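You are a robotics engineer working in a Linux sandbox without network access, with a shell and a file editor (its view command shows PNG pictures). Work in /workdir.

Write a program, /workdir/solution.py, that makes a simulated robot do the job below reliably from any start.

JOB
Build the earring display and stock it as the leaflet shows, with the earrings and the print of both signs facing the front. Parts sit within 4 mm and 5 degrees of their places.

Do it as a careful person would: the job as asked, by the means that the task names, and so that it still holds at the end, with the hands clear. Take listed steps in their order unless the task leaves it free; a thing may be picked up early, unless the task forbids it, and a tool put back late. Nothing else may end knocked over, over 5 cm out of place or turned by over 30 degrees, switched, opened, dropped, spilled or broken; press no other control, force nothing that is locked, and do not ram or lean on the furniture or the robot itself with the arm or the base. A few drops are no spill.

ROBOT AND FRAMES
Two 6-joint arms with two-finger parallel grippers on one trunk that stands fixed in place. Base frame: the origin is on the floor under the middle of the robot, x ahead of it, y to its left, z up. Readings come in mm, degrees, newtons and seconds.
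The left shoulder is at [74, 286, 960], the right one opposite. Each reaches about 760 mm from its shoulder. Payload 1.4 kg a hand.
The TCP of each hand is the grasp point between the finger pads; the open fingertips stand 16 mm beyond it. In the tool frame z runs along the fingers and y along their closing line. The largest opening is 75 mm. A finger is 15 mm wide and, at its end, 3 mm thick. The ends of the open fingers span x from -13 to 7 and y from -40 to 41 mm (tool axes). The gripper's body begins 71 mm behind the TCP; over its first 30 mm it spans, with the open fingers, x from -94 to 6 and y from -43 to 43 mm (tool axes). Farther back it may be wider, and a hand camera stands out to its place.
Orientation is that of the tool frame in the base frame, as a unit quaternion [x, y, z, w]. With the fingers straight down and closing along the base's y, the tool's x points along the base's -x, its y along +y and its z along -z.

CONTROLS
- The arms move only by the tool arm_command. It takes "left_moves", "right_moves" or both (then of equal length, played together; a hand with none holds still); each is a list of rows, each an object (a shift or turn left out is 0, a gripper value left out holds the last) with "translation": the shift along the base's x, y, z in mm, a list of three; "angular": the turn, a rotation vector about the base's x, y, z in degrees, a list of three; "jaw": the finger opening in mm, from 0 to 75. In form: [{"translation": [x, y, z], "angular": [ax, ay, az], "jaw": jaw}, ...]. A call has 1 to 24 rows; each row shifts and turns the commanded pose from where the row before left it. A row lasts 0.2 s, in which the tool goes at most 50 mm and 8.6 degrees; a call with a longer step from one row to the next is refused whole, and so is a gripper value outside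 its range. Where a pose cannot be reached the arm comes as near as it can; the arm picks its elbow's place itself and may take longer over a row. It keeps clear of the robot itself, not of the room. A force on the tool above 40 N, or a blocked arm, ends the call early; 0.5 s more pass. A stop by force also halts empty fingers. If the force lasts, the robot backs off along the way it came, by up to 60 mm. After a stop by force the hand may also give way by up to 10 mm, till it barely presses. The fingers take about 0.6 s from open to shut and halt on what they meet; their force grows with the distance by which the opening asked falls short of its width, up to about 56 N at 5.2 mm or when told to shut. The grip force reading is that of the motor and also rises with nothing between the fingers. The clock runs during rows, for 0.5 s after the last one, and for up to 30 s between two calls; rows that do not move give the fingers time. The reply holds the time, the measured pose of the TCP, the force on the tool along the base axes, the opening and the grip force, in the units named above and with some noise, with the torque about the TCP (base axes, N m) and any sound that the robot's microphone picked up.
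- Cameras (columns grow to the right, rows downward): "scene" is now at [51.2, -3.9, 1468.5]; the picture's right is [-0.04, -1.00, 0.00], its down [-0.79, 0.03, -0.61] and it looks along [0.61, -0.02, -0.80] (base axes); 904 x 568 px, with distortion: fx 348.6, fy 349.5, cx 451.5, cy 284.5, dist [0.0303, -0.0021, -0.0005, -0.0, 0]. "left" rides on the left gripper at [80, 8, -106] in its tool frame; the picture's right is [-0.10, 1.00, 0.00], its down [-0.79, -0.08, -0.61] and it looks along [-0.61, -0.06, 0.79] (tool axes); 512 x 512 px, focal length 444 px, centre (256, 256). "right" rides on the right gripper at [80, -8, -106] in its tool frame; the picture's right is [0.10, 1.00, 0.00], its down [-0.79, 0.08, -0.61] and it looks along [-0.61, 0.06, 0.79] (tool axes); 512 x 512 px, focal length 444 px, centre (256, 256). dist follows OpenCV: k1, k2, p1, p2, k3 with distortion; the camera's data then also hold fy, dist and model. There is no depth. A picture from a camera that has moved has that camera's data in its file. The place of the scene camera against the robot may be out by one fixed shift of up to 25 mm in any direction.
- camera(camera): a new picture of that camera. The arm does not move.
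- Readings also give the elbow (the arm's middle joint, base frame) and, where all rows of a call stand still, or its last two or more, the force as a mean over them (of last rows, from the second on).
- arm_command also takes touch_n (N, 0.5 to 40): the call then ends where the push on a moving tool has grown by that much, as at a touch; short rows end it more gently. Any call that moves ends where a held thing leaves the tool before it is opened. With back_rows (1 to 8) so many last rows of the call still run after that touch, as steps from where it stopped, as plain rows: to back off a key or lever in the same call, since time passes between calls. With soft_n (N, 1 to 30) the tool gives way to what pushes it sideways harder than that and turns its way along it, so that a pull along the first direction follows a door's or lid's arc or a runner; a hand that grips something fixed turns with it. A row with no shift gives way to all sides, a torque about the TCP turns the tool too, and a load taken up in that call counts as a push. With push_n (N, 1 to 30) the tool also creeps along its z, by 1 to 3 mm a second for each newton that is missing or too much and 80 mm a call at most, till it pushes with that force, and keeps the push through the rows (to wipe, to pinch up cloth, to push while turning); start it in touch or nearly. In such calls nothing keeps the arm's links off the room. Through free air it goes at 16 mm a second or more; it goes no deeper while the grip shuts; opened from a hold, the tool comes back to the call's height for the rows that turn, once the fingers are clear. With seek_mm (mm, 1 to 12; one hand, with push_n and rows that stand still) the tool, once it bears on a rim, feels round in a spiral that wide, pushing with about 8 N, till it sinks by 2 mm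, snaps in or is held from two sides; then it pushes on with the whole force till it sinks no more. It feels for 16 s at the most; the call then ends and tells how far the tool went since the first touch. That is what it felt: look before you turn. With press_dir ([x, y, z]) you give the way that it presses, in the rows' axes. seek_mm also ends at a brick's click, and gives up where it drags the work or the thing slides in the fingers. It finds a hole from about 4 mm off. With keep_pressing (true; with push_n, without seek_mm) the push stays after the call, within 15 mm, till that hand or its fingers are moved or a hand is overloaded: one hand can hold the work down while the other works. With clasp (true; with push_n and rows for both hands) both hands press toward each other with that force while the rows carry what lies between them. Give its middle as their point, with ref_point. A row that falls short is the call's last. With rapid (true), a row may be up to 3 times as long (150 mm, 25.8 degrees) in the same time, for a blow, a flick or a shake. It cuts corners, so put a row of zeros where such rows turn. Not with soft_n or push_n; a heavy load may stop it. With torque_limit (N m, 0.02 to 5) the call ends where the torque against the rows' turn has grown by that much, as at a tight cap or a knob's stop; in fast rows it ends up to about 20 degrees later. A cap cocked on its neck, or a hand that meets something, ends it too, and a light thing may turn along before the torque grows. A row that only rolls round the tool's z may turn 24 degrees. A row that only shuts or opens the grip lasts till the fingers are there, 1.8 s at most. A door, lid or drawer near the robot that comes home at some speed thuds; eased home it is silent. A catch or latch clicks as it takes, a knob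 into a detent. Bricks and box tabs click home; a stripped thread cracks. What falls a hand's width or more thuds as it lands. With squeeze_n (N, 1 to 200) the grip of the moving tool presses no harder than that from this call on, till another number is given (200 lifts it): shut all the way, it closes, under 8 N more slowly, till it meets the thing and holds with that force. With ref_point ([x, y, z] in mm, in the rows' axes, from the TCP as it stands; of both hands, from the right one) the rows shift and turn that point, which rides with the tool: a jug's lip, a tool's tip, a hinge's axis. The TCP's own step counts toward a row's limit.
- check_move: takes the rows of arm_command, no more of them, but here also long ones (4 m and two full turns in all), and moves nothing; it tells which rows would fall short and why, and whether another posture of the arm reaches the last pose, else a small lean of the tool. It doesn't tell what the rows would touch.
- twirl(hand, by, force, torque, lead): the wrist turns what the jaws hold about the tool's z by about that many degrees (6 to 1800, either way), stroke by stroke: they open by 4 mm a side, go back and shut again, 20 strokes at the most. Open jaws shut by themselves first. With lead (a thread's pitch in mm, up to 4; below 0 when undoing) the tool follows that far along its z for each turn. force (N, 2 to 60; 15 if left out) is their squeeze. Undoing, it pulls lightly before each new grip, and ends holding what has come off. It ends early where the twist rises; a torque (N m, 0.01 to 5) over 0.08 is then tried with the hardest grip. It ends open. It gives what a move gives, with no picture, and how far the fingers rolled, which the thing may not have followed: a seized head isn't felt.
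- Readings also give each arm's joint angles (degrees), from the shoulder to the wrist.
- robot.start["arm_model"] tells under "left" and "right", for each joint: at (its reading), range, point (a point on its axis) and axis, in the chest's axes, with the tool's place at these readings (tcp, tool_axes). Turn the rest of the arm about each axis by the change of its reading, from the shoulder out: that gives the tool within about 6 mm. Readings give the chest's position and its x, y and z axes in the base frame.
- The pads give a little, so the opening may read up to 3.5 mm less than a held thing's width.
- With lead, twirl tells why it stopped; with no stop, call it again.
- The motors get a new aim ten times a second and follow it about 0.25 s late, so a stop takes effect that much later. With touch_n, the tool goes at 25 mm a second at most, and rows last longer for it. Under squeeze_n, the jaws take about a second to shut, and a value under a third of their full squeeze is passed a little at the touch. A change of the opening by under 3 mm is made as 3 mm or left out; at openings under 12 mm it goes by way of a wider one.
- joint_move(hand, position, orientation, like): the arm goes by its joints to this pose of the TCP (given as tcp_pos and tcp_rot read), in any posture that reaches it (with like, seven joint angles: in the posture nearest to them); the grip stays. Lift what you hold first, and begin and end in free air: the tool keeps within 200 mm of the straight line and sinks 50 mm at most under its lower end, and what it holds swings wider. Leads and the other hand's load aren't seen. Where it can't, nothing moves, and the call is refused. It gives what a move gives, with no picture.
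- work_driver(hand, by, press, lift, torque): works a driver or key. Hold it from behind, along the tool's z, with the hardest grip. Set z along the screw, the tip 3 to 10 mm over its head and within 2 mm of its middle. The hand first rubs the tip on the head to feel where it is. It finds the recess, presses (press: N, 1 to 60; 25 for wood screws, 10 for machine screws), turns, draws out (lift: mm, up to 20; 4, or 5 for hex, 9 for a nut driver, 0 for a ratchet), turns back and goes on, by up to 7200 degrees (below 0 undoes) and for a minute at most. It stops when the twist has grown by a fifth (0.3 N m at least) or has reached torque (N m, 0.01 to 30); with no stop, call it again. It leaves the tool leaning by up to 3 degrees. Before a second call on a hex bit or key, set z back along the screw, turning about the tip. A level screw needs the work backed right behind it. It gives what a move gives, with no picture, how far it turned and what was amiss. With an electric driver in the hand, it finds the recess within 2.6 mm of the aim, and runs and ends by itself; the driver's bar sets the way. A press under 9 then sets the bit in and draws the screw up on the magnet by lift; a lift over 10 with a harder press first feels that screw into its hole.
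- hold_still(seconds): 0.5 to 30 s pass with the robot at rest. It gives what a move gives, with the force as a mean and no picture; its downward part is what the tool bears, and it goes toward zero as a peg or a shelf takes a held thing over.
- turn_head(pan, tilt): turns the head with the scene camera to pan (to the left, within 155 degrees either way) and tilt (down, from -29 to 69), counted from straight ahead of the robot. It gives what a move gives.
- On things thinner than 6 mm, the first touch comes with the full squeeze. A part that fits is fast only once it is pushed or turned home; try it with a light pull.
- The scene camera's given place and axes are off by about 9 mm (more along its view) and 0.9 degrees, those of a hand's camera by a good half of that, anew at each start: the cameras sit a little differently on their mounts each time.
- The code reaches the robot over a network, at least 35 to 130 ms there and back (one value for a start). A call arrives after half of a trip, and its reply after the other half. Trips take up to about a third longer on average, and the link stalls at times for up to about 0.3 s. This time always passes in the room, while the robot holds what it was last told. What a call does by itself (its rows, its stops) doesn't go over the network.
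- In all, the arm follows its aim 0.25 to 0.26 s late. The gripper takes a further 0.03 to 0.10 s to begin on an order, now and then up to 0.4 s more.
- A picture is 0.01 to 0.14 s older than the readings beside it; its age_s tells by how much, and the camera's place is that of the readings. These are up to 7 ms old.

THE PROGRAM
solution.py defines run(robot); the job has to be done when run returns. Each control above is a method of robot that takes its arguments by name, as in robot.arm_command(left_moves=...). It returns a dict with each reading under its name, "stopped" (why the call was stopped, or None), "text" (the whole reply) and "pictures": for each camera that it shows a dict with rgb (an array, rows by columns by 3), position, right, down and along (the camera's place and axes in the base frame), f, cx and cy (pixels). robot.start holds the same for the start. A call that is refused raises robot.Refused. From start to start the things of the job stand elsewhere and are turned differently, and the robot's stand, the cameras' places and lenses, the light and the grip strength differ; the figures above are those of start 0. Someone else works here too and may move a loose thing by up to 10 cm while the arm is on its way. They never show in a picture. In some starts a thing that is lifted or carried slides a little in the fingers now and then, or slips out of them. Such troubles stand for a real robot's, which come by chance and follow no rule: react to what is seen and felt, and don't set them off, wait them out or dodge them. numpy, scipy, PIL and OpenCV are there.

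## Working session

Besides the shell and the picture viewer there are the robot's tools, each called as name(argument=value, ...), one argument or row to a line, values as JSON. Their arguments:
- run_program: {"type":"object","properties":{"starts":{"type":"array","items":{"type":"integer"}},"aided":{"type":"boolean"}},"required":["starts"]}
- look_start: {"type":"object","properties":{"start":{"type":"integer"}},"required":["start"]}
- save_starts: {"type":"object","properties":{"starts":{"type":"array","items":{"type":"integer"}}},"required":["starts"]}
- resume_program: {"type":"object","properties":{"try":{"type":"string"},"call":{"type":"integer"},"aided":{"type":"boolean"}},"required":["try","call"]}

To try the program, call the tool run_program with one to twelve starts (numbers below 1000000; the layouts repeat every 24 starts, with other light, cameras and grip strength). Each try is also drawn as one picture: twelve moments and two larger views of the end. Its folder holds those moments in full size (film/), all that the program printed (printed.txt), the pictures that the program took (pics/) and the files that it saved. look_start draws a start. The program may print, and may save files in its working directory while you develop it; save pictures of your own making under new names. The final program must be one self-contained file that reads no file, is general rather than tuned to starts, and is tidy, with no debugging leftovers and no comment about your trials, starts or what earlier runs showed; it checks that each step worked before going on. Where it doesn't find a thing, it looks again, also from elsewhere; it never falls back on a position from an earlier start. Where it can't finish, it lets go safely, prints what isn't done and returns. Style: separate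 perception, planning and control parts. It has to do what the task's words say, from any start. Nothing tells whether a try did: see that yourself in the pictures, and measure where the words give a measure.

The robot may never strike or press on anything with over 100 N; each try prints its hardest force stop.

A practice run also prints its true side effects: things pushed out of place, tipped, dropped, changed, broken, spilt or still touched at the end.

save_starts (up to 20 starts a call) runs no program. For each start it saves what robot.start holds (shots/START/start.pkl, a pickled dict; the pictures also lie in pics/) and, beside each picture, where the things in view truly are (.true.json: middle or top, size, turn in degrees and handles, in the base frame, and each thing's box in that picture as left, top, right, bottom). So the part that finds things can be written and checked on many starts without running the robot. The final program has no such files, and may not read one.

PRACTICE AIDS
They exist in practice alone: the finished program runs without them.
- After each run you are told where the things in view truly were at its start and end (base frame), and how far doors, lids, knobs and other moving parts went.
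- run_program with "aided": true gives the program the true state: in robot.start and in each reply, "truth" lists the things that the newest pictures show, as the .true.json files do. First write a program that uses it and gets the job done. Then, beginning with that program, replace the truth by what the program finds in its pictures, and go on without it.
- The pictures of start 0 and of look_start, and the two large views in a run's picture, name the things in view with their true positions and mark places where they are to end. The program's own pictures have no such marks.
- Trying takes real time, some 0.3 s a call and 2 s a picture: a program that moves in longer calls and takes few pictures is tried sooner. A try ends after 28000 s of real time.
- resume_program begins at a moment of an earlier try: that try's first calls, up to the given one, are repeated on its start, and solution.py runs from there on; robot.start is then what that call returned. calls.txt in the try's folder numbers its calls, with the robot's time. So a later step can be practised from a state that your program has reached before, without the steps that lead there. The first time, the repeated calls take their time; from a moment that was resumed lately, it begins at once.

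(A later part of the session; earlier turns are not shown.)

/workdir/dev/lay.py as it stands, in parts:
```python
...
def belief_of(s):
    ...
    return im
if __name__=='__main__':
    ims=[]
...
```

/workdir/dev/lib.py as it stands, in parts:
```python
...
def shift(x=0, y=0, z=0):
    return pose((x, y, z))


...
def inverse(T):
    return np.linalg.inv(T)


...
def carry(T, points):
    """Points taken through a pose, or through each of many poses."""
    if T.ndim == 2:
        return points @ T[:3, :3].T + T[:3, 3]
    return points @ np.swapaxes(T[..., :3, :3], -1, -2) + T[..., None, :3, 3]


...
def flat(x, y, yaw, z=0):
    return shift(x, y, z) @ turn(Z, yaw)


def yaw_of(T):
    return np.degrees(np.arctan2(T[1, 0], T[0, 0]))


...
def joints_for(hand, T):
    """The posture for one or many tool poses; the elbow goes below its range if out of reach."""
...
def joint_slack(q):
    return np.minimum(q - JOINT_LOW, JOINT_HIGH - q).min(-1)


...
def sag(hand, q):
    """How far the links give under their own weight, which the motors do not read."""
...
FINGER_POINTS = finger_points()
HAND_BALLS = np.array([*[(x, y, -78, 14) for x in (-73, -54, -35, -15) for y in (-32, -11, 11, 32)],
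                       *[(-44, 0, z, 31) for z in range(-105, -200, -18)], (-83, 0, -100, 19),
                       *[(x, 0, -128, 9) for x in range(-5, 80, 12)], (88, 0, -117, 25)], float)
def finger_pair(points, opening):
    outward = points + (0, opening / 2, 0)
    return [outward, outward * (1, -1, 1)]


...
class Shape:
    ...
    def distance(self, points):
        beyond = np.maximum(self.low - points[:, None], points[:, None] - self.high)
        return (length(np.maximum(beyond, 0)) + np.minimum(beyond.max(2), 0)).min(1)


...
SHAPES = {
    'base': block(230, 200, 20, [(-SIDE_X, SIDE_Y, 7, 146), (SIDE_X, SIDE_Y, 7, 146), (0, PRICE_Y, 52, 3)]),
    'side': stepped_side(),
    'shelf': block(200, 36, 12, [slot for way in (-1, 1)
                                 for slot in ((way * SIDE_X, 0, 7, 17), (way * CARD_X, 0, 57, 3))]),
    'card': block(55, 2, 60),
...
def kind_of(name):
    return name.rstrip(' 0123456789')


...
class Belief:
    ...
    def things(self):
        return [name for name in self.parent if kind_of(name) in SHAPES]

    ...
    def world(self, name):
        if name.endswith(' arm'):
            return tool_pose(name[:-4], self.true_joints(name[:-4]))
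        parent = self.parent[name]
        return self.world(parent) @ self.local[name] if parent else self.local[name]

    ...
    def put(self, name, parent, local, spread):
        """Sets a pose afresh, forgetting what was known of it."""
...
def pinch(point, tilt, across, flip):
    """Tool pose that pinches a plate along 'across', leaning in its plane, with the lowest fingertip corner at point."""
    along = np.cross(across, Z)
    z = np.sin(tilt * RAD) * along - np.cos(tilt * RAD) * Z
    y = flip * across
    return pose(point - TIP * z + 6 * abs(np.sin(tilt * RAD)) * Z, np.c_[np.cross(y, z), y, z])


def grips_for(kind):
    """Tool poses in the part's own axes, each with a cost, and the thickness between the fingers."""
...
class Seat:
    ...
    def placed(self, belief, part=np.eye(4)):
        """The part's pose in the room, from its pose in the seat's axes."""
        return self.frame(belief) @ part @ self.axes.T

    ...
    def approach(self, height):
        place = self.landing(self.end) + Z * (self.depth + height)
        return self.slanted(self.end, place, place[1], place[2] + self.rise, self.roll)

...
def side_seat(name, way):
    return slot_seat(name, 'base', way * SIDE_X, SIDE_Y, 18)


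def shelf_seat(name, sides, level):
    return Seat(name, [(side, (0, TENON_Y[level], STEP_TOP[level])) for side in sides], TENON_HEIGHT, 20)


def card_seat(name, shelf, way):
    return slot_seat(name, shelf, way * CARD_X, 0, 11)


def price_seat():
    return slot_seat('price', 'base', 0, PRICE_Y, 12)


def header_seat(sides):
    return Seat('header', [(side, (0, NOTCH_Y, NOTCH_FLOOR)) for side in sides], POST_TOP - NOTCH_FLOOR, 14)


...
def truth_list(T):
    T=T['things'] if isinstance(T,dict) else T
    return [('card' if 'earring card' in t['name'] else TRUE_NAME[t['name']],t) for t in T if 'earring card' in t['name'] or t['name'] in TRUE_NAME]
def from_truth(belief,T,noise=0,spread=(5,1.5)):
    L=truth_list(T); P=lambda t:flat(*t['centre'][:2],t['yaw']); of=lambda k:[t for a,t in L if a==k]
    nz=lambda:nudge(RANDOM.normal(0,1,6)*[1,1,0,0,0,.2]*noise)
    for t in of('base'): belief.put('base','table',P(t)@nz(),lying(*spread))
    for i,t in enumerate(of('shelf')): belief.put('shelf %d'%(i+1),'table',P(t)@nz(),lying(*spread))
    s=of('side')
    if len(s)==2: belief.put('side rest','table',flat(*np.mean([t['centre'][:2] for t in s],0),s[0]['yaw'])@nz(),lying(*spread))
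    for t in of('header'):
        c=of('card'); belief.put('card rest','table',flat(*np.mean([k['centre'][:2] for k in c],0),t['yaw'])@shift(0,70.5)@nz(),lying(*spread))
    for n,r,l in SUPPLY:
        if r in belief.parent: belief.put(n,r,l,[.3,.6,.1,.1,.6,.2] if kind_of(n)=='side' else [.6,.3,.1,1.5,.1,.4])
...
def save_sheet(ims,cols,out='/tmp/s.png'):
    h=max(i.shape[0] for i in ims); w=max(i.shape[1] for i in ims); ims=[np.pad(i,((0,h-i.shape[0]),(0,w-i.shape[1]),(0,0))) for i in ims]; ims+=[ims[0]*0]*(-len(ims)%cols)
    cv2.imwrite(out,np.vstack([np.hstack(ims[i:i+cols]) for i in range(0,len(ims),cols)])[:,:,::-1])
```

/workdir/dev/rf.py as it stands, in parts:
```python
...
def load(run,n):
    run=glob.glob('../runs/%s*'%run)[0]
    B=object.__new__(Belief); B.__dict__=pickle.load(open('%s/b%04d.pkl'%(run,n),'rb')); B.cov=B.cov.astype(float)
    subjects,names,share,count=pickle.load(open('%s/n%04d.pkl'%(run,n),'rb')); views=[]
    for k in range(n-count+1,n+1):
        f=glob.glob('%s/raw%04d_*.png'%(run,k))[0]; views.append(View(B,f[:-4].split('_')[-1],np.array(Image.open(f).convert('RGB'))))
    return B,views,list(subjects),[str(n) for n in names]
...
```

```bash
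cd /workdir/dev; sed -n '/INSTALL card 2/,$p' ../runs/020_start13/printed.txt | grep -v true | head -48 | cut -c1-130; python3 - <<'EOF'
from lib import *
last=None
for n,name,kw,r in pickle.load(open('../runs/020_start13/log.pkl','rb')):
    if name=='camera' and n>215 and r.get('truth'):
        c=sorted([(t['centre'],t['tilt']) for k,t in truth_list(r['truth']) if k=='card' and t['centre'][1]>-200 and t['centre'][2]<858 and (t['centre'][0]>470 or t['centre'][2]<815)])
        if c!=last: print(n,c)
        last=c
print(r['truth'][5] if 0 else [t for k,t in truth_list(r['truth']) if k=='card'][0])
EOF
```

```text
193 INSTALL card 2 right 3.22 1 [4.1,0.,62.1] [-0.3,-0.,-1.]
202 closed 1.10 49.60 [0.3,-0.4,-0.1,0.3,0.4,-0.1]
205 held 1.10 [0.4,-0.,-0.1,0.2,0.5,-0.1]
210     high [-6.9,-2.1,34.7] [-5.9,-2.3,44.9] [0.2,10.7,0.3] lean [0.1,-0.5]
213     hover [-6.3,-0.1,15.] [-5.2,-0.2,25.7] [-0.1,11.2,0.1] lean [0.1,-0.8]
216     land [-5.1,-0.8,0.9] [-4.,-0.8,11.9] [-0.6,11.5,0.1] lean [0.1,-1.2]
219     sink [-4.5,0.1,0.8] [-2.9,0.1,13.9] [0.1,13.7,0.] lean [0.1,-1.3]
222     level [0.7,-0.3,0.7] [0.7,-0.2,0.6] [-0.1,-0.1,-0.2] lean [-0.1,-1.3]
227     DONE [-0.7,-0.,-0.5] [-0.7,-0.1,0.5] [5.4,1.1,0.]
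checkpoint 227 t=269 5
227 INSTALL card 3 right 2.46 1 [0.,0.,61.] [0.,0.,-1.]
238 closed 1.10 49.90 [0.4,0.3,0.9,-0.,-0.1,-0.5]
241 held 1.10 [0.3,-0.1,0.7,-0.1,0.1,-0.]
245     high [-4.8,-0.3,34.1] [-3.8,0.5,44.5] [-0.3,10.9,-0.7] lean [0.,-0.2]
248     hover [-6.7,-1.1,13.9] [-5.7,-1.4,24.4] [-0.2,11.,0.4] lean [0.,-0.2]
251     land [-8.6,-0.,1.8] [-7.4,-0.,12.9] [-0.2,11.6,0.] lean [0.1,-0.2]
254     sink [-5.4,0.4,0.4] [-3.9,0.1,13.4] [0.3,13.7,0.3] lean [0.1,-0.1]
257     level [0.9,-0.,0.] [0.9,-0.2,0.1] [0.1,0.1,0.1] lean [0.6,0.4]
262     DONE [1.,-0.2,-0.3] [1.,-0.1,-0.2] [0.8,0.1,-0.1]
checkpoint 262 t=312 6
262 INSTALL card 5 right 2.29 1 [0.,0.,61.] [0.,0.,-1.]
274 closed 1.10 49.80 [2.3,-0.3,0.5,0.,0.2,-0.]
277 held 1.10 [2.2,0.1,0.4,-0.1,0.2,0.1]
282     high [-8.5,-3.3,33.8] [-7.3,-3.2,44.9] [-0.6,11.7,-0.] lean [0.1,-0.3]
285     hover [-5.1,0.7,15.6] [-4.,1.,26.4] [-0.1,11.3,-0.3] lean [0.2,-0.2]
288     land [-3.3,-0.4,0.6] [-2.4,-0.3,11.] [-0.7,10.9,0.] lean [0.2,0.8]
291     sink [-3.,0.5,0.4] [-1.6,0.3,12.7] [0.2,12.9,0.2] lean [0.2,0.1]
294     level [1.,0.2,0.7] [1.,0.4,0.7] [0.1,-0.,-0.2] lean [0.1,1.]
299     DONE [2.8,0.4,1.3] [2.8,0.5,1.2] [-0.6,-0.1,-0.1]
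checkpoint 299 t=364 7
299 INSTALL card 1 right 2.02 1 [0.,0.,61.] [0.,0.,-1.]
313 closed 1.10 50.40 [-0.6,-0.9,-0.9,-0.1,-0.1,-0.1]
316 held 1.10 [-0.7,0.,-1.,1.4,-0.2,-0.1]
320     high [-5.4,1.4,36.2] [-4.4,0.8,46.6] [0.5,10.9,0.5] lean [-0.,-0.6]
323     hover [-8.5,-2.8,16.2] [-7.4,-2.5,27.4] [-0.2,11.7,-0.3] lean [0.,-0.8]
326     land [-9.1,-1.2,2.2] [-7.7,-1.4,14.5] [-0.1,12.9,0.2] lean [-0.1,-0.7]
329     sink [-7.7,-0.4,-0.7] [-6.2,-0.5,12.3] [0.2,13.6,0.1] lean [-0.1,-0.8]
332     level [-3.3,-0.5,-0.3] [-3.3,-0.5,1.3] [0.5,1.7,0.] lean [-0.2,-1.3]
337     DONE [-3.9,-0.3,1.9] [-3.9,-0.4,2.8] [1.4,0.9,0.1]
checkpoint 337 t=407 8
337 INSTALL price right 1.99 1 [0.,0.,43.] [0.,0.,-1.]
349 closed 1.10 49.80 [0.8,0.5,1.,0.1,0.1,0.5]
352 held 1.10 [0.6,-0.3,1.2,1.1,0.3,-0.5]
356     high [-5.6,-0.1,35.9] [-4.3,0.,47.4] [-0.3,13.4,-0.1] lean [-0.3,-1.1]
359     hover [-8.,0.2,18.8] [-6.6,-0.4,30.7] [0.7,13.8,0.6] lean [-0.,-1.1]
362     land [-9.4,-0.9,7.] [-7.9,-1.2,19.4] [0.,14.2,0.3] lean [-0.1,-1.2]
365     sink [-5.5,-0.5,0.3] [-3.,-0.9,15.9] [0.1,18.1,0.4] lean [-0.1,-1.1]
368     level [-0.5,-0.8,-0.9] [-0.5,-0.6,-0.6] [-0.3,0.3,-0.2] lean [-0.2,-1.]
216 []
221 [([494.0, -61.0, 855.0], 0)]
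226 [([491.0, -61.0, 855.0], 6)]
256 [([491.0, -62.0, 855.0], 6), ([495.0, -136.0, 855.0], 0)]
261 [([491.0, -61.0, 855.0], 6), ([494.0, -136.0, 855.0], 1)]
288 [([491.0, -61.0, 855.0], 6), ([495.0, -136.0, 855.0], 0)]
293 [([452.0, -62.0, 813.0], 0), ([491.0, -61.0, 855.0], 6), ([495.0, -136.0, 855.0], 0)]
298 [([449.0, -62.0, 813.0], 6), ([491.0, -61.0, 855.0], 6), ([495.0, -136.0, 855.0], 0)]
328 [([448.0, -62.0, 813.0], 6), ([491.0, -61.0, 855.0], 6), ([492.0, -136.0, 855.0], 6)]
331 [([449.0, -62.0, 813.0], 6), ([453.0, -136.0, 814.0], 2), ([491.0, -61.0, 855.0], 6), ([492.0, -135.0, 855.0], 6)]
336 [([449.0, -62.0, 813.0], 6), ([451.0, -136.0, 813.0], 6), ([491.0, -61.0, 855.0], 6), ([492.0, -135.0, 855.0], 6)]
{'name': 'pink earring card', 'centre': [449.0, -62.0, 813.0], 'size': [55.0, 5.0, 60.0], 'yaw': -89.0, 'tilt': 6, 'foot_top_z': [783.0, 843.0]}
```

View /workdir/runs/020_start13/fit0337.jpg

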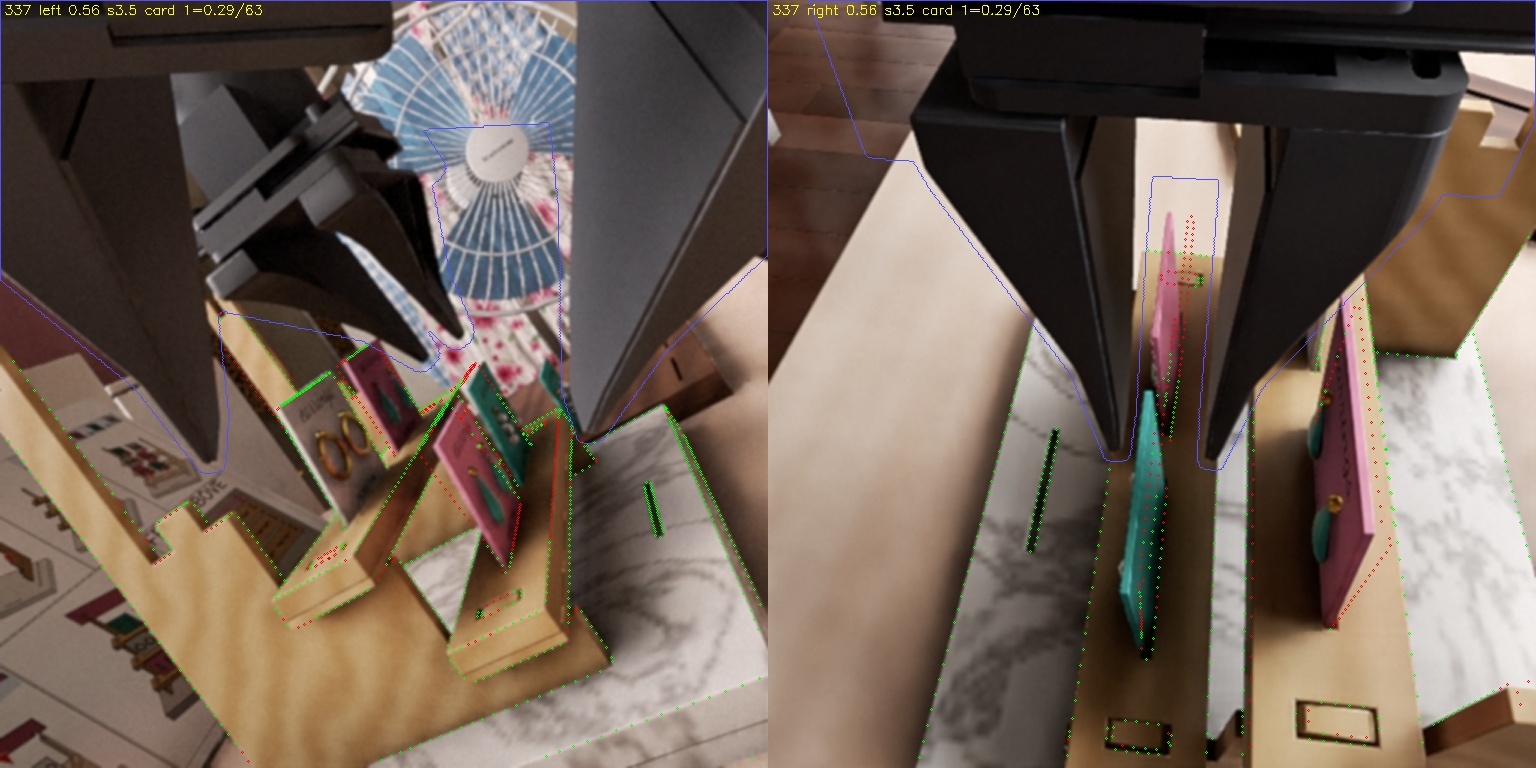

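```bash
cd /workdir/dev; cat e7.py | head -50; python3 - <<'EOF'
from lay import *
for s in range(24):
    B,e,r=belief_of(s); f=lambda n:'(%d,%d,%d)'%(*B.world(n)[:2,3],yaw_of(B.world(n)))
    print(s,e,r,'base',f('base'),'rest',f('card rest'),'hdr',f('header'),'srest',f('side rest'),[f(n) for n in B.things() if 'shelf' in n])
EOF
python3 lay.py
```

```text
def go(robot):
    H,ex=begin(robot); B=H.belief
    seat=side_seat('side 1',1); end=-1; D=seat.depth; at=lambda x,y,z,r=1: seat.tilted(end,(x,y,z),seat.rise*r)
    low=at(10,0,D+6); high=shift(z=20)@low
    h=ex['h']; a=H.arms[h]; H.force_now=np.zeros(3)
    a.glide(H.tool_for(h,seat,high)); H.watch(h,seat,[H.tool_for(h,seat,p) for p in (high,np.eye(4),at(10,0,D))])
    for off,F in ((2,2.5),(-2,2.5),(0,2)):
        print('---',off,F); H.force_now=np.zeros(3)
        a.glide(H.tool_for(h,seat,high),free=False); H.inspect(h,seat)
        a.glide(H.tool_for(h,seat,at(10,off,D+6)),4); H.inspect(h,seat)
        H.steer(h,seat,end,[(3,at(10,off,D),0*Z),(3,at(10,off,D-1),-F*Z)]); print('landed'); H.inspect(h,seat)
        for k in range(4):
            m=seat.miss(B,end)
            if m[2]<D-2.5: break
            d=-np.sign(m[1]); A=2+k
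            H.steer(h,seat,end,[(6,at(10,d*1,D-1),-F*Z+d*A*Y),(3,at(10,0,D-1),-F*Z)]); print('swept',d*A); H.inspect(h,seat)
        else: continue
        H.steer(h,seat,end,[(3,at(10,0,5),-1*Z+Y),(3,at(8,0,2),-1*Z-Y),(2,at(6,0,2),-1*Z)]); print('sunk'); H.inspect(h,seat)
        H.steer(h,seat,end,[(4,at(-1,0,3),-2*X),(3,at(-1,0,2,.5),-2*X-Z+.7*Y),(3,at(-1,0,1,.2),-1.5*X-Z-.7*Y),(2,at(0,0,0,0),-2*Z)]); print('level'); H.inspect(h,seat)
        if off==0: break
        H.steer(h,seat,0,[(2,np.eye(4),0*Z),(5,shift(z=D+8),0*Z)])
    a.relax(); B.strain(h,B.world(seat.name)[:3,3]); H.inspect(h,seat)
    H.let_go(seat.name,h,'base'); B.loosen(seat.name,[.4,.8,2,.5,2,.2]); H.look(h,seat.name); H.look(OTHER[h],seat.name); print(gap(np.eye(4),seat.part(B)),true_of(robot,'side'),true_of(robot,'base'))
0 380.0 -500.0 base (657,-45,-87) rest (526,-346,-87) hdr (632,-340,-87) srest (741,218,-72) ['(418,306,78)', '(544,216,-108)', '(437,17,-98)']
1 380 -500 base (640,-35,-109) rest (569,-310,-88) hdr (674,-306,-88) srest (667,247,-70) ['(441,259,-92)', '(513,332,84)', '(423,-10,-82)']
2 380.0 -400.0 base (637,60,106) rest (529,-245,-92) hdr (634,-249,-92) srest (740,270,-89) ['(447,363,-89)', '(648,431,160)', '(469,74,-89)']
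3 380 -500 base (666,-39,88) rest (529,-328,-89) hdr (635,-328,-89) srest (651,185,-89) ['(491,283,-76)', '(506,-35,-92)', '(433,-50,-95)']
4 330.0 -500.0 base (550,-24,-92) rest (560,-318,-78) hdr (663,-296,-78) srest (624,205,-82) ['(376,219,-101)', '(495,230,-92)', '(385,-39,-91)']
5 330.0 -450.0 base (607,66,180) rest (554,-264,-99) hdr (658,-281,-99) srest (616,275,-75) ['(372,290,-91)', '(444,155,-89)', '(359,6,78)']
6 330.0 -500.0 base (577,-61,-94) rest (548,-338,-88) hdr (654,-334,-88) srest (648,197,-108) ['(371,299,87)', '(475,239,-74)', '(360,9,-89)']
7 330.0 -500.0 base (574,-43,19) rest (543,-330,-86) hdr (648,-323,-86) srest (619,214,-79) ['(384,216,-97)', '(474,218,-88)', '(374,-56,-92)']
8 380 -400 base (619,39,-86) rest (560,-231,-89) hdr (666,-231,-89) srest (742,295,-109) ['(428,265,-88)', '(567,359,-84)', '(428,23,88)']
9 380.0 -400.0 base (611,41,-94) rest (554,-249,-88) hdr (659,-245,-88) srest (636,295,-82) ['(433,280,-96)', '(503,332,-88)', '(439,12,-106)']
10 330.0 -350.0 base (549,95,-82) rest (532,-188,-88) hdr (637,-184,-88) srest (656,354,-104) ['(394,329,-92)', '(455,408,-92)', '(380,85,-92)']
11 330.0 -500.0 base (609,-53,-82) rest (564,-334,-87) hdr (669,-328,-87) srest (700,180,-89) ['(387,233,-97)', '(544,257,-81)', '(409,-29,-72)']
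12 330.0 -350.0 base (521,106,103) rest (536,-197,-92) hdr (641,-201,-92) srest (702,334,-99) ['(365,371,-91)', '(445,395,-105)', '(357,47,89)']
13 280 -550 base (489,-98,-89) rest (479,-361,-91) hdr (584,-363,-91) srest (653,163,-116) ['(332,155,-98)', '(480,220,-78)', '(344,-65,-92)']
14 330.0 -450.0 base (604,-4,-95) rest (586,-289,-89) hdr (691,-287,-89) srest (667,219,-102) ['(379,299,78)', '(518,291,-95)', '(434,71,-92)']
15 280.0 -500.0 base (549,-42,-95) rest (505,-329,-92) hdr (611,-333,-92) srest (545,199,-101) ['(326,186,-92)', '(400,227,-87)', '(378,-62,-84)']
16 330.0 -400.0 base (556,59,85) rest (568,-235,-89) hdr (673,-235,-89) srest (620,313,-91) ['(389,303,-89)', '(469,341,102)', '(381,45,-95)']
17 380.0 -450.0 base (644,19,-173) rest (534,-289,-88) hdr (639,-285,-88) srest (775,253,-85) ['(429,273,82)', '(544,294,-95)', '(439,-33,111)']
18 280 -450 base (546,1,-77) rest (515,-297,-91) hdr (620,-299,-91) srest (602,261,-94) ['(334,307,-98)', '(444,313,-106)', '(365,-31,-79)']
19 280.0 -500.0 base (534,-33,-86) rest (495,-327,-96) hdr (600,-338,-96) srest (556,206,-74) ['(331,226,91)', '(418,212,-87)', '(329,-65,116)']
20 280.0 -550.0 base (523,-105,-87) rest (506,-396,-87) hdr (612,-391,-87) srest (586,186,-59) ['(329,204,86)', '(438,211,-87)', '(345,-127,-75)']
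21 330 -500 base (524,-46,-79) rest (558,-320,-84) hdr (663,-309,-84) srest (586,183,-86) ['(372,208,75)', '(455,210,-91)', '(359,-87,97)']
22 280.0 -550.0 base (516,-110,-94) rest (468,-389,-86) hdr (573,-382,-86) srest (612,152,-89) ['(369,140,-103)', '(549,50,178)', '(322,-83,94)']
23 330.0 -400.0 base (577,64,162) rest (541,-224,-88) hdr (647,-220,-88) srest (630,339,-115) ['(392,360,-87)', '(487,348,-88)', '(376,101,-97)']
```

View /tmp/s.png

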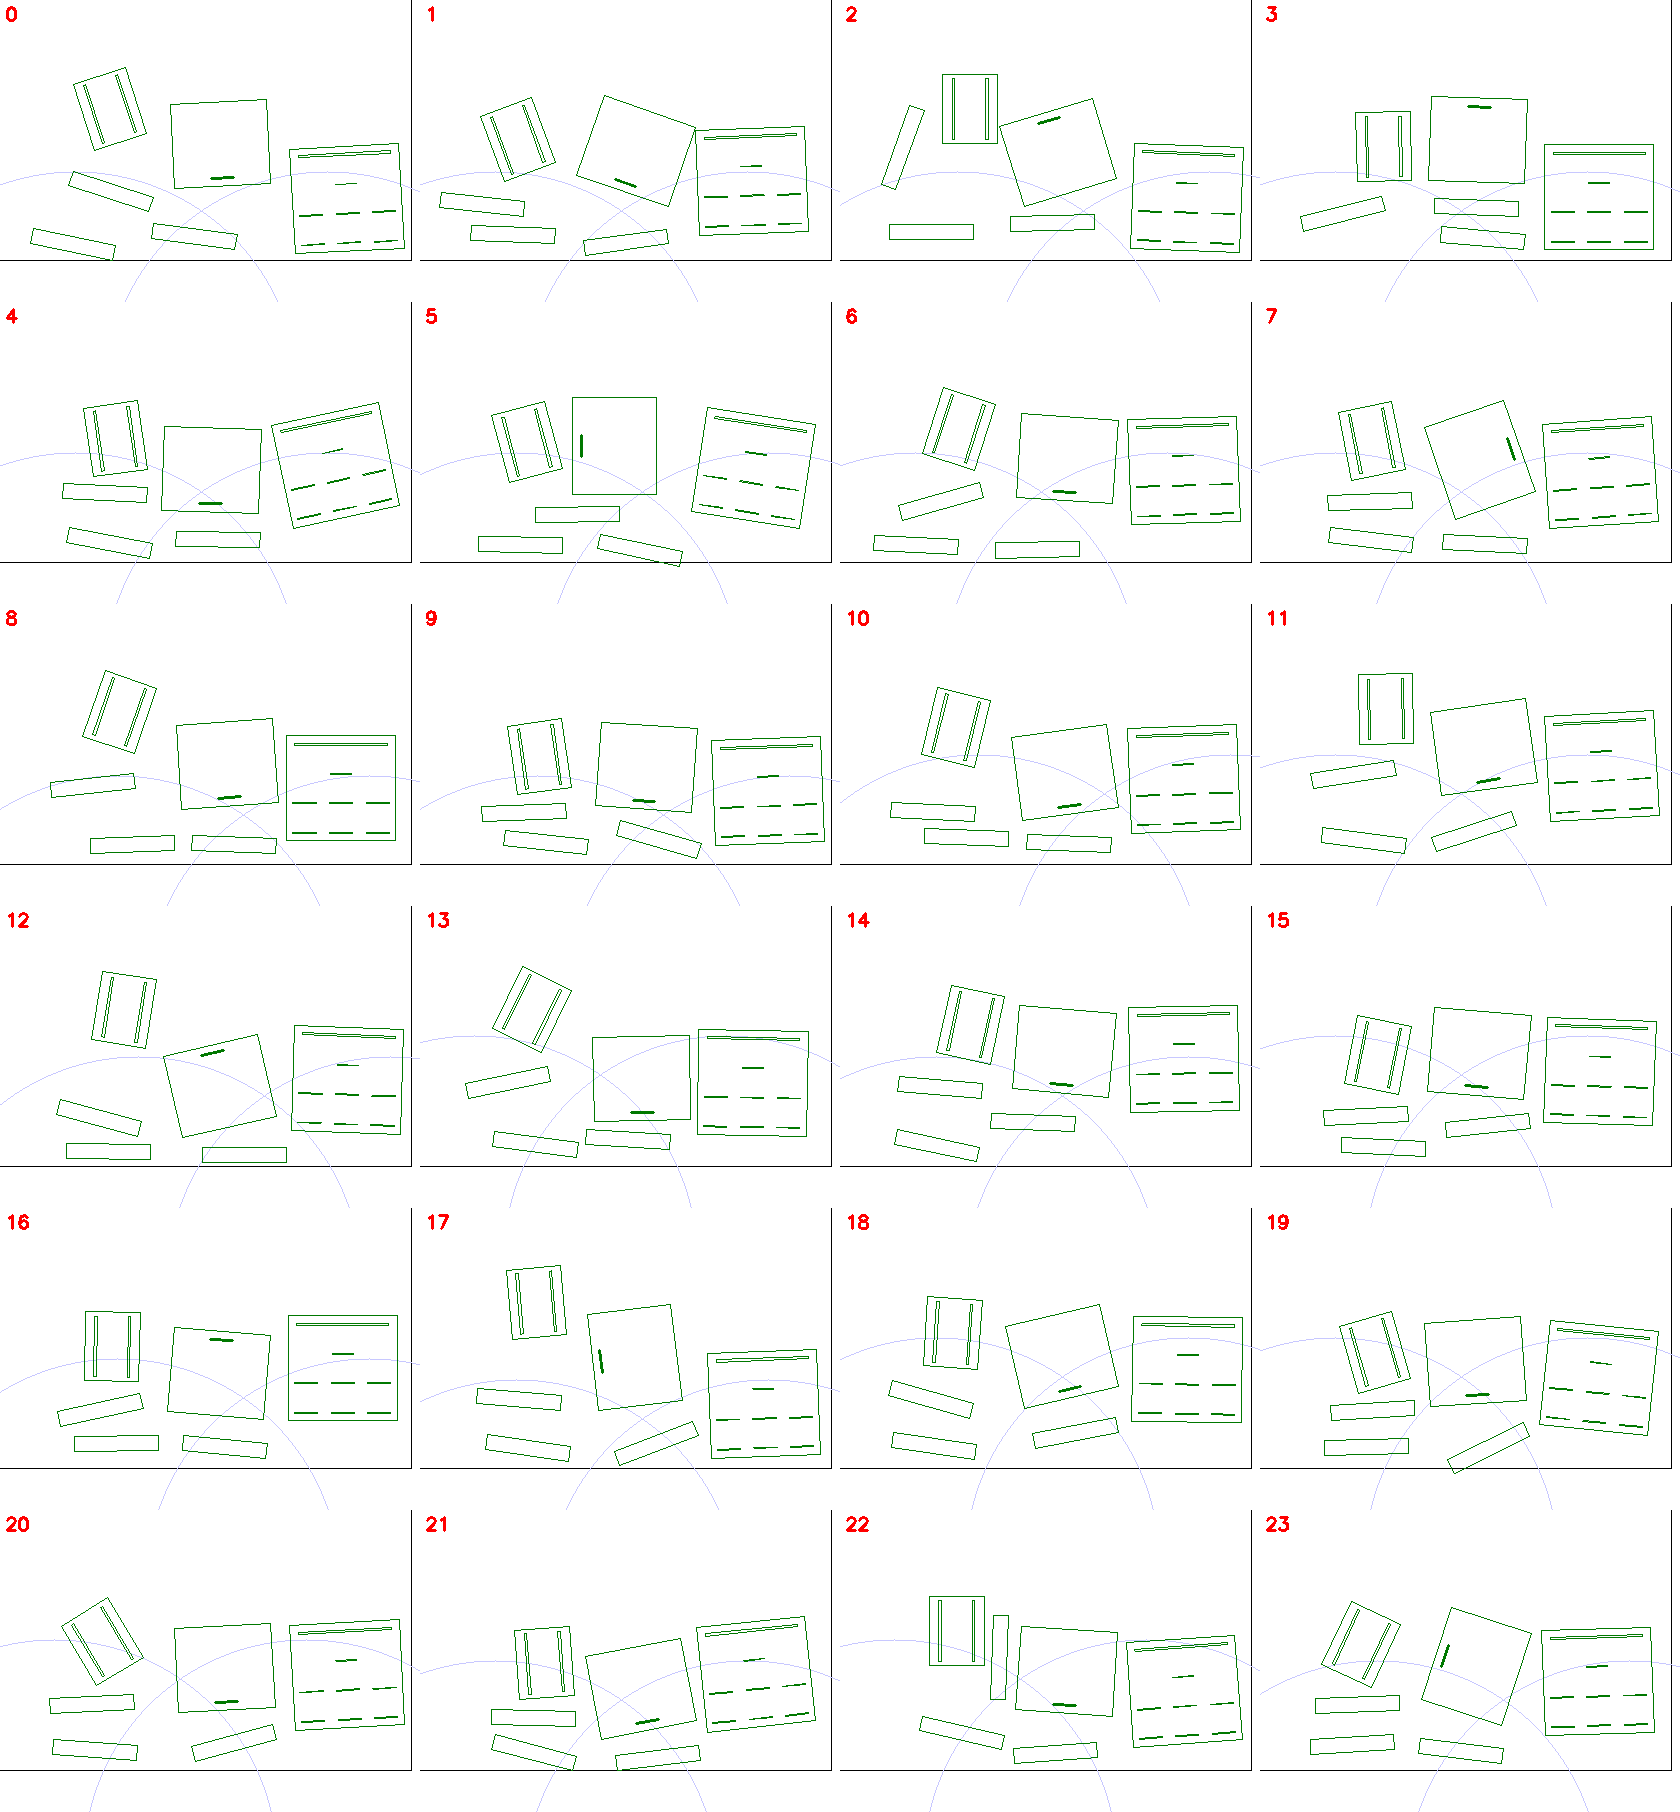

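```bash
cd /workdir/dev; cat > reach.py <<'EOF'
from lay import *
B,e,r=belief_of(13)
for n in B.things():
    if n!='base': del B.parent[n]
B.local['base']=flat(450,0,-90); sides=['side 1','side 2']
seats=[side_seat('side 2',1),side_seat('side 1',-1)]+[shelf_seat('shelf %d'%(k+1),sides,k) for k in range(3)]
seats+=[card_seat('card %d'%(2*k+j+1),'shelf %d'%(k+1),w) for k in (2,1,0) for j,w in enumerate((-1,1))]+[price_seat(),header_seat(sides)]
TOOLS={}
for s in seats:
    grips,th=grips_for(s.kind); G=np.array([g for g,_ in grips]); C=np.array([c for _,c in grips])
    if s.kind=='header':
        G=np.array([pinch(np.array([x,0,24.]),t,Y,f) for x in range(-100,101,10) for t in range(-88,89,8) for f in (1,-1)]); C=np.abs(G[:,0,3])/25
    out=[]
    for s.end in (-1,1):
        st=[s.placed(B,p)@G for p in (s.approach(HIGH:=15),s.approach(-4),np.eye(4))]; st.append(st[-1]@shift(z=-25)); st=np.array(st)
        pts=np.vstack(finger_pair(FINGER_POINTS,th+12)+[HAND_BALLS[:,:3]]); rad=np.r_[np.zeros(2*len(FINGER_POINTS)),HAND_BALLS[:,3]]
        P=carry(st,pts); room=P[...,2]-740-rad
        for n in B.things(): room=np.minimum(room,SHAPES[kind_of(n)].distance(carry(inverse(B.world(n)),P.reshape(-1,3))).reshape(P.shape[:-1])-rad)
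        own=SHAPES[s.kind].distance(carry(G,pts).reshape(-1,3)).reshape(len(G),-1)-rad
        ok=(room.min((0,2))>3.5)&(own.min(1)>3.5); out.append((inverse(B.world('base'))@st[:,ok],G[ok]))
    TOOLS[s.name]=np.concatenate([o[0] for o in out],1),np.concatenate([o[1] for o in out])
    B.put(s.name,s.parent,inverse(B.world(s.parent))@s.placed(B),np.zeros(6))
def best(name,h,T):
    q=joints_for(h,T@TOOLS[name][0]); s=joint_slack(q-sag(h,q)).min(0); return s.max(),TOOLS[name][1][s.argmax()]
if __name__=='__main__':
    print({k:len(v[1]) for k,v in TOOLS.items()})
    for yaw in (-75,-90,-105,-120):
        print('yaw',yaw,'  sides(L) shelfL shelfR cards(R) hdrR hdrL')
        for x in (390,420,450,480):
            row=''
            for y in (-80,-40,0,40,80):
                T=flat(x,y,yaw,740); f=lambda ns,h:int(np.clip(min(best(n,h,T)[0] for n in ns),-9,99))
                sh=['shelf 1','shelf 2','shelf 3']
                row+=' | %d: %2d %2d %2d %2d %2d %2d'%(y,f(sides,'left'),f(sh,'left'),f(sh,'right'),f(['card %d'%k for k in range(1,7)]+['price'],'right'),f(['header'],'right'),f(['header'],'left'))
            print(x,row)
    for y in (-80,0,80):
        s,g=best('header','right',flat(430,y,-90,740)); print(s,g[:3,3],g[:3,2],g[:3,0])
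EOF
python3 reach.py
```

```text
  File "/workdir/dev/reach.py", line 15
    st=[s.placed(B,p)@G for p in (s.approach(HIGH:=15),s.approach(-4),np.eye(4))]; st.append(st[-1]@shift(z=-25)); st=np.array(st)
                                             ^^^^^^^^
SyntaxError: assignment expression cannot be used in a comprehension iterable expression
```

```bash
cd /workdir/dev; sed -i 's/HIGH:=15/15/' reach.py; python3 reach.py
```

```text
{'side 2': 40, 'side 1': 40, 'shelf 1': 164, 'shelf 2': 122, 'shelf 3': 86, 'card 5': 63, 'card 6': 63, 'card 3': 123, 'card 4': 123, 'card 1': 123, 'card 2': 123, 'price': 94, 'header': 1236}
yaw -75   sides(L) shelfL shelfR cards(R) hdrR hdrL
390  | -80: 13 56 20  9  4 52 | -40: 32 55 26 11  3 49 | 0: 42 53 30 11 15 46 | 40: 45 51 33  9 19 42 | 80: 44 48 27 -9 16 39
420  | -80: 15 52 13  2 -9 50 | -40: 28 53 17  3 -9 48 | 0: 39 52 21  0  7 44 | 40: 46 49 17 -9  8 41 | 80: 48 47 -2 -9 11 38
450  | -80:  1 48  0 -9 -9 46 | -40: 25 48  3 -9 -9 45 | 0: 36 50 -9 -9 -9 43 | 40: 45 48 -9 -9 -9 40 | 80: 48 46 -9 -9  0 36
480  | -80: -9 36 -9 -9 -9 42 | -40: 21 45 -9 -9 -9 41 | 0: 32 44 -9 -9 -9 39 | 40: 39 44 -9 -9 -9 37 | 80: 48 41 -9 -9 -9 36
yaw -90   sides(L) shelfL shelfR cards(R) hdrR hdrL
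390  | -80: 37 45 39 24 27 39 | -40: 47 46 42 26 32 38 | 0: 50 45 45 27 35 35 | 40: 48 42 46 27 38 32 | 80: 47 39 45 25 39 27
420  | -80: 35 41 34 19 24 33 | -40: 42 40 36 21 28 32 | 0: 50 38 38 21 32 32 | 40: 54 36 40 20 32 28 | 80: 49 34 41 15 33 24
450  | -80: 33 26 33 13 19 28 | -40: 42 34 35 14 22 28 | 0: 50 37 37 13 25 25 | 40: 54 35 34  5 28 22 | 80: 56 33 26 -9 28 19
480  | -80: 34 -9 26  3 12 23 | -40: 39 14 27  0 15 21 | 0: 46 23 23 -9 18 18 | 40: 54 27 14 -9 21 15 | 80: 57 26 -9 -9 23 12
yaw -105   sides(L) shelfL shelfR cards(R) hdrR hdrL
390  | -80: 47 27 48 35 39 16 | -40: 51 33 51 38 42 19 | 0: 55 30 53 39 46 15 | 40: 50 26 55 39 49  3 | 80: 49 20 56 38 52  4
420  | -80: 48 -2 47 32 38 11 | -40: 52 17 49 34 41  8 | 0: 57 21 52 35 44  7 | 40: 57 17 53 35 48 -9 | 80: 53 13 52 33 50 -9
450  | -80: 49 -9 46 29 36  0 | -40: 54 -9 48 30 40 -9 | 0: 57 -9 50 30 43 -9 | 40: 60  3 48 29 45 -9 | 80: 58  0 48 23 46 -9
480  | -80: 48 -9 41 23 36 -9 | -40: 55 -9 44 24 37 -9 | 0: 59 -9 44 24 39 -9 | 40: 64 -9 45 17 41 -9 | 80: 63 -9 36 -9 42 -9
yaw -120   sides(L) shelfL shelfR cards(R) hdrR hdrL
390  | -80: 48 -9 55 43 51 -9 | -40: 52 -9 58 46 55 -9 | 0: 55 -3 62 47 57 -9 | 40: 56  2 60 47 62 -9 | 80: 52  6 58 46 66 -9
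420  | -80: 50 -9 55 43 50 -9 | -40: 54 -9 58 44 52 -9 | 0: 58 -9 61 45 56 -9 | 40: 58 -9 63 44 60 -9 | 80: 58 -2 61 43 63 -9
450  | -80: 53 -9 55 40 47 -9 | -40: 56 -9 57 41 51 -9 | 0: 60 -9 59 41 55 -9 | 40: 64 -9 60 40 58 -9 | 80: 61 -9 60 38 60 -9
480  | -80: 55 -9 53 37 47 -9 | -40: 59 -9 55 37 50 -9 | 0: 62 -9 57 37 53 -9 | 40: 66 -9 57 36 55 -9 | 80: 65 -9 50 27 58 -9
24.028988328753144 [ 3.48  0.   35.97] [-0.9  -0.   -0.44] [ 0.44  0.   -0.9 ]
29.16124181014196 [ 2.44  0.   37.36] [-0.83 -0.   -0.56] [ 0.56  0.   -0.83]
32.57474764623849 [ 3.48  0.   35.97] [-0.9  -0.   -0.44] [ 0.44  0.   -0.9 ]
```

```bash
cd /workdir/dev; grep -l "101.7" e*.py; cat e5.py | cut -c1-220 | head -40; for r in 008_start17 008_start4 009_start17; do echo $r; cut -c1-200 ../runs/$r/printed.txt | tail -14; done
```

```text
e6.py
def run(robot):
    x=X(robot); h='right'
    jmove(x,'left',np.array([250,400,1000.]),tool(0,10))
    jmove(x,h,np.array([440,-80,900.]),tool(0,0,80)); q0=jik(h,*x.cmd[h]); out=[]
    def go(Q,tag):
        P=[x.cmd[h]]+[jfk(h,q) for q in Q]
        rows=[{'translation':(b[0]-a[0]).tolist(),'angular':Rot.from_matrix(b[1]@a[1].T).as_rotvec(degrees=True).tolist()} for a,b in zip(P,P[1:])]
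        x.cmd[h]=P[-1]; r=x.note(tag,robot.arm_command(right_moves=rows)); out.append((tag,Q[-1]-q0,jik(h,*x.pose(h))-q0,r,x.cmd[h]))
    sg=np.array([1,1,-1,1,1,1.])
    for s in (1,-1):
        go([q0-s*sg*2,q0-s*sg*2],'pre'); go([q0-s*sg,q0,q0],'pre')
        for k in range(20): go([q0+s*sg*.05*(k+1)],'ramp%d'%s)
    rng=np.random.default_rng(0)
    for n in (2,5,12):
        for k in range(6):
            t=q0+rng.normal(0,.3,6); go([t-sg*2,t-sg*2]+[t-sg*2*(1-(i+1)/n) for i in range(n)],'appr%d'%n)
    band=np.array([.35,.87,.72,.57,.12,.5])
    for n,m in ((10,1),(20,1),(10,2)):
        for k in range(6):
            t=q0+rng.normal(0,.3,6); go([t+(-1)**i*band*(1.7-1.1*i/n) for i in range(n) for _ in range(m)]+[t],'dith%d_%d'%(n,m))
    for k in range(3):
        go([q0+sg*(k+1),q0+sg*(k+1)],'creep')
        for i in range(3): go([q0+sg*(k+1)]*3,'creep')
    pickle.dump(out,open('micro.pkl','wb'))
008_start17
  File "solution.py", line 115, in run
    t=q0+rng.normal(0,.3,6); go([t+(-1)**i*band*(2.2-1.6*i/n) for i in range(n) for _ in range(m)]+[t],'dith%d_%d'%(n,m))
                             ~~^^^^^^^^^^^^^^^^^^^^^^^^^^^^^^^^^^^^^^^^^^^^^^^^^^^^^^^^^^^^^^^^^^^^^^^^^^^^^^^^^^^^^^^^^^
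  File "solution.py", line 103, in go
    x.cmd[h]=P[-1]; r=x.note(tag,robot.arm_command(right_moves=rows)); out.append((tag,Q[-1]-q0,jik(h,*x.pose(h))-q0,r['time']))
                                 ~~~~~~~~~~~~~~~~~^^^^^^^^^^^^^^^^^^
           ~~~~~~~~~~~~^^
Refused: row 2 steps farther than a row can; nothing moved
008_start4
  File "solution.py", line 115, in run
    t=q0+rng.normal(0,.3,6); go([t+(-1)**i*band*(2.2-1.6*i/n) for i in range(n) for _ in range(m)]+[t],'dith%d_%d'%(n,m))
                             ~~^^^^^^^^^^^^^^^^^^^^^^^^^^^^^^^^^^^^^^^^^^^^^^^^^^^^^^^^^^^^^^^^^^^^^^^^^^^^^^^^^^^^^^^^^^
  File "solution.py", line 103, in go
    x.cmd[h]=P[-1]; r=x.note(tag,robot.arm_command(right_moves=rows)); out.append((tag,Q[-1]-q0,jik(h,*x.pose(h))-q0,r['time']))
                                 ~~~~~~~~~~~~~~~~~^^^^^^^^^^^^^^^^^^
           ~~~~~~~~~~~~^^
Refused: row 2 steps farther than a row can; nothing moved
009_start17
```

```bash
cd /workdir/dev; cut -c1-260 e6.py; cut -c1-220 ../runs/010_start19/printed.txt | tail -22
```

```text
def run(robot):
    robot=Recorder(robot)
    try: go(robot)
    finally: robot.save()
def go(robot):
    rig,fence=begin(robot); B=rig.belief; h='right'; a=rig.arms[h]
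    def rep(tag):
        rig.run({h:[{},{},{}]}); print(tag,'tcp',B.world(h)[:3,3].round(1),'dq',joints_for(h,a.command)-B.read[h],'F',rig.force[h],'JF',(a.frame[:3,:3]@jacobian(h,a.joints)[:3]).T@-rig.force[h]/RAD/1000)
    def base(): robot.camera(camera='scene'); print('   base',true_of(robot,'base'))
    # press on the base with open fingers
    P=B.world('base'); T=P@pinch(np.array([20,-45,20.]),-20,X,-1)
    a.follow(route(Space(B,h,fence),a.joints,a.posture_for(shift(z=30)@T),75)); look(rig,h,['base']); T=B.world('base')@pinch(np.array([20,-45,20.]),-20,X,-1)
    a.glide(shift(z=4)@T); print('settle',a.settle(shift(z=4)@T,shift(z=4)@T@shift(z=15),np.array([.7,.7,.7,.5,.5,.5]))); rep('hover'); print(T[:3,3])
    for f in (0,5,10,20,28):
        a.move([a.posture_for(T)]*2,push=-f*Z); rep('press %d'%f)
    base()
    for f in (10,20,28):
        T0=B.world(h)
        for d in (10,20):
            a.move(a.posture_for(between(shift(d-10)@T0,shift(d)@T0,3)),push=-f*Z); rep('drag %d %d'%(f,d))
        base()
    T0=B.world(h); c=carry(T0,15*Z)
    a.move(a.posture_for(np.array([turn_about(c,Z,t)@T0 for t in range(2,16,2)])),push=-25*Z); rep('twist'); base()
    a.glide(shift(z=30)@B.world(h),free=False)
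    # pinch the rim
    t=true_of(robot,'base')[0]; B.put('base','table',flat(*t[0][:2],t[1]),lying(2,1)); G=pinch(np.array([101.7,-25,10.]),-25,X,-1); a.set_jaw(29)
    a.follow(route(Space(B,h,fence),a.joints,a.posture_for(shift(z=35)@B.world('base')@G),30)); print(look(rig,h,['base']).share(),a.opening)
    T=shift(z=13)@B.world('base')@G; a.glide(T); print('settle',a.settle(T,T@shift(z=15),np.array([1,.5,1,1,1,1])))
    a.glide(B.world('base')@G,3,free=False); rep('in'); print((B.world('base')@G)[:3,3]); a.set_jaw(0); print('opening',a.opening); base()
    T0=B.world(h)
    for d in (-15,-30): a.move(a.posture_for(between(shift(d+15)@T0,shift(d)@T0,4)),free=False); rep('pull'); base()
    T0=B.world(h); c=B.world('base')[:3,3]-30*X
    for t in (-8,-16): a.move(a.posture_for(np.array([turn_about(c,Z,t+8-k)@T0 for k in (2,4,6,8)])),free=False); rep('turn'); base()
    a.relax(); a.set_jaw(31); a.glide(shift(z=30)@B.world(h),free=False)
drag 20 10 tcp [486.6 -57.9 771. ] dq [-0.49  7.65  2.94 -1.05 -0.33 -0.48] F [-5.3 -0.7 22.4] JF [-0.99  9.6   3.93 -0.9  -0.34  0.02]
drag 20 20 tcp [487.5 -58.1 770.8] dq [-0.76  7.96  2.67 -2.71 -0.89 -0.83] F [-4.5 -0.8 23.5] JF [-0.75 10.25  4.35 -0.91 -0.3   0.03]
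   base [([534.0, -33.0, 750.0], -86.0, 0)]
drag 28 10 tcp [484.6 -59.6 764.8] dq [-0.54  9.81  4.21 -1.7  -0.89 -0.53] F [-3.1 -0.5 27.3] JF [-0.53 12.19  5.47 -0.89 -0.31  0.03]
drag 28 20 tcp [485.7 -59.6 764.9] dq [-0.72  9.93  4.34 -3.63 -1.69 -0.86] F [-3.3  0.  28.9] JF [-0.79 12.98  5.75 -1.11 -0.48  0.01]
   base [([534.0, -33.0, 750.0], -86.0, 0)]
twist tcp [483.8 -58.  767.9] dq [ 0.27  9.29  4.06 -2.01 -0.16 -3.12] F [ 0.  -1.  27.1] JF [ 0.42 12.59  6.06 -0.54  0.02  0.05]
   base [([534.0, -33.0, 750.0], -86.0, 0)]
0.8859916385322959 29.2
settle 0.9752725890081706
in tcp [ 510.8 -137.7  766.6] dq [-0.27  0.9   0.28 -0.46 -0.17  0.31] F [ 0.2 -0.3  1. ] JF [0.17 0.47 0.3  0.08 0.07 0.01]
[ 510.05 -137.04  765.41]
opening 26.6
   base [([534.0, -33.0, 750.0], -86.0, 0)]
pull tcp [ 509.6 -136.7  767.4] dq [ 0.57 -1.2   0.42  2.95  0.01  1.05] F [ 8.4  2.1 -3.7] JF [ 0.43 -0.04  2.27  1.74  0.1  -0.07]
   base [([534.0, -33.0, 750.0], -86.0, 0)]
pull tcp [ 503.4 -136.3  767.4] dq [ 0.75 -1.69  0.6   5.1   0.73  0.54] F [ 9.9  1.2 -7. ] JF [ 1.09 -1.31  1.81  1.67  0.28 -0.03]
   base [([531.0, -33.0, 750.0], -87.0, 0)]
turn tcp [ 497.5 -134.8  767.2] dq [ 0.41 -1.31  0.59  2.53 -0.96  5.31] F [ 6.5 -0.7 -3.4] JF [ 1.38 -0.42  1.3   1.03  0.41  0.03]
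   base [([528.0, -32.0, 750.0], -89.0, 0)]
turn tcp [ 483.3 -129.4  767.3] dq [ 0.31 -1.31  0.64  2.71 -1.21  5.5 ] F [ 5.1 -0.8 -3.7] JF [ 1.21 -0.79  0.7   0.71  0.34  0.  ]
   base [([523.0, -30.0, 750.0], -94.0, 0)]
```

```bash
cd /workdir/dev; ls ../shots | tr '\n' ' '; ls ../runs/*/raw*scene.png | head -20; python3 - <<'EOF'
from lib import *
st=pickle.load(open('../shots/0/start.pkl','rb')); print({k:(v if k!='rgb' else v.shape) for k,v in st['pictures']['scene'].items()})
from PIL import Image
def rect(p,rgb,z=750,k=1.6):
    x,y=np.meshgrid(np.arange(900,230,-k),np.arange(680,-620,-k),indexing='ij'); P=np.stack([x,y,0*x+z],-1)-p['position']
    c=P@np.array([p['right'],p['down'],p['along']]).T; u=c[...,:2]/c[...,2:]; r2=(u**2).sum(-1,keepdims=True); d=p['dist']
    u=u*(1+d[0]*r2+d[1]*r2**2); return cv2.remap(rgb,(u*[p['f'],p['fy']]+[p['cx'],p['cy']]).astype(np.float32),None,cv2.INTER_CUBIC)
ims=[]
for s in (2,5,8,12,17,20,21,22):
    p=pickle.load(open('../shots/%d/start.pkl'%s,'rb'))['pictures']['scene']; ims.append(rect(p,p['rgb']))
save_sheet(ims,2)
EOF
```

```text
0 1 10 11 12 13 14 15 16 17 18 19 2 20 21 22 23 3 4 5 6 7 8 9 ../runs/019_start13/raw0001_scene.png
../runs/020_start13/raw0004_scene.png
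../runs/020_start37/raw0004_scene.png
../runs/020_start61/raw0004_scene.png
{'position': array([  51.2,   -3.9, 1468.5]), 'right': array([-0.04, -1.  ,  0.  ]), 'down': array([-0.79,  0.03, -0.61]), 'along': array([ 0.61, -0.02, -0.8 ]), 'f': 348.6, 'cx': 451.5, 'cy': 284.5, 'fy': 349.5, 'dist': array([ 0.03, -0.  , -0.  , -0.  ,  0.  ]), 'model': 'radial', 'age_s': 0.027, 'rgb': (568, 904, 3)}
```

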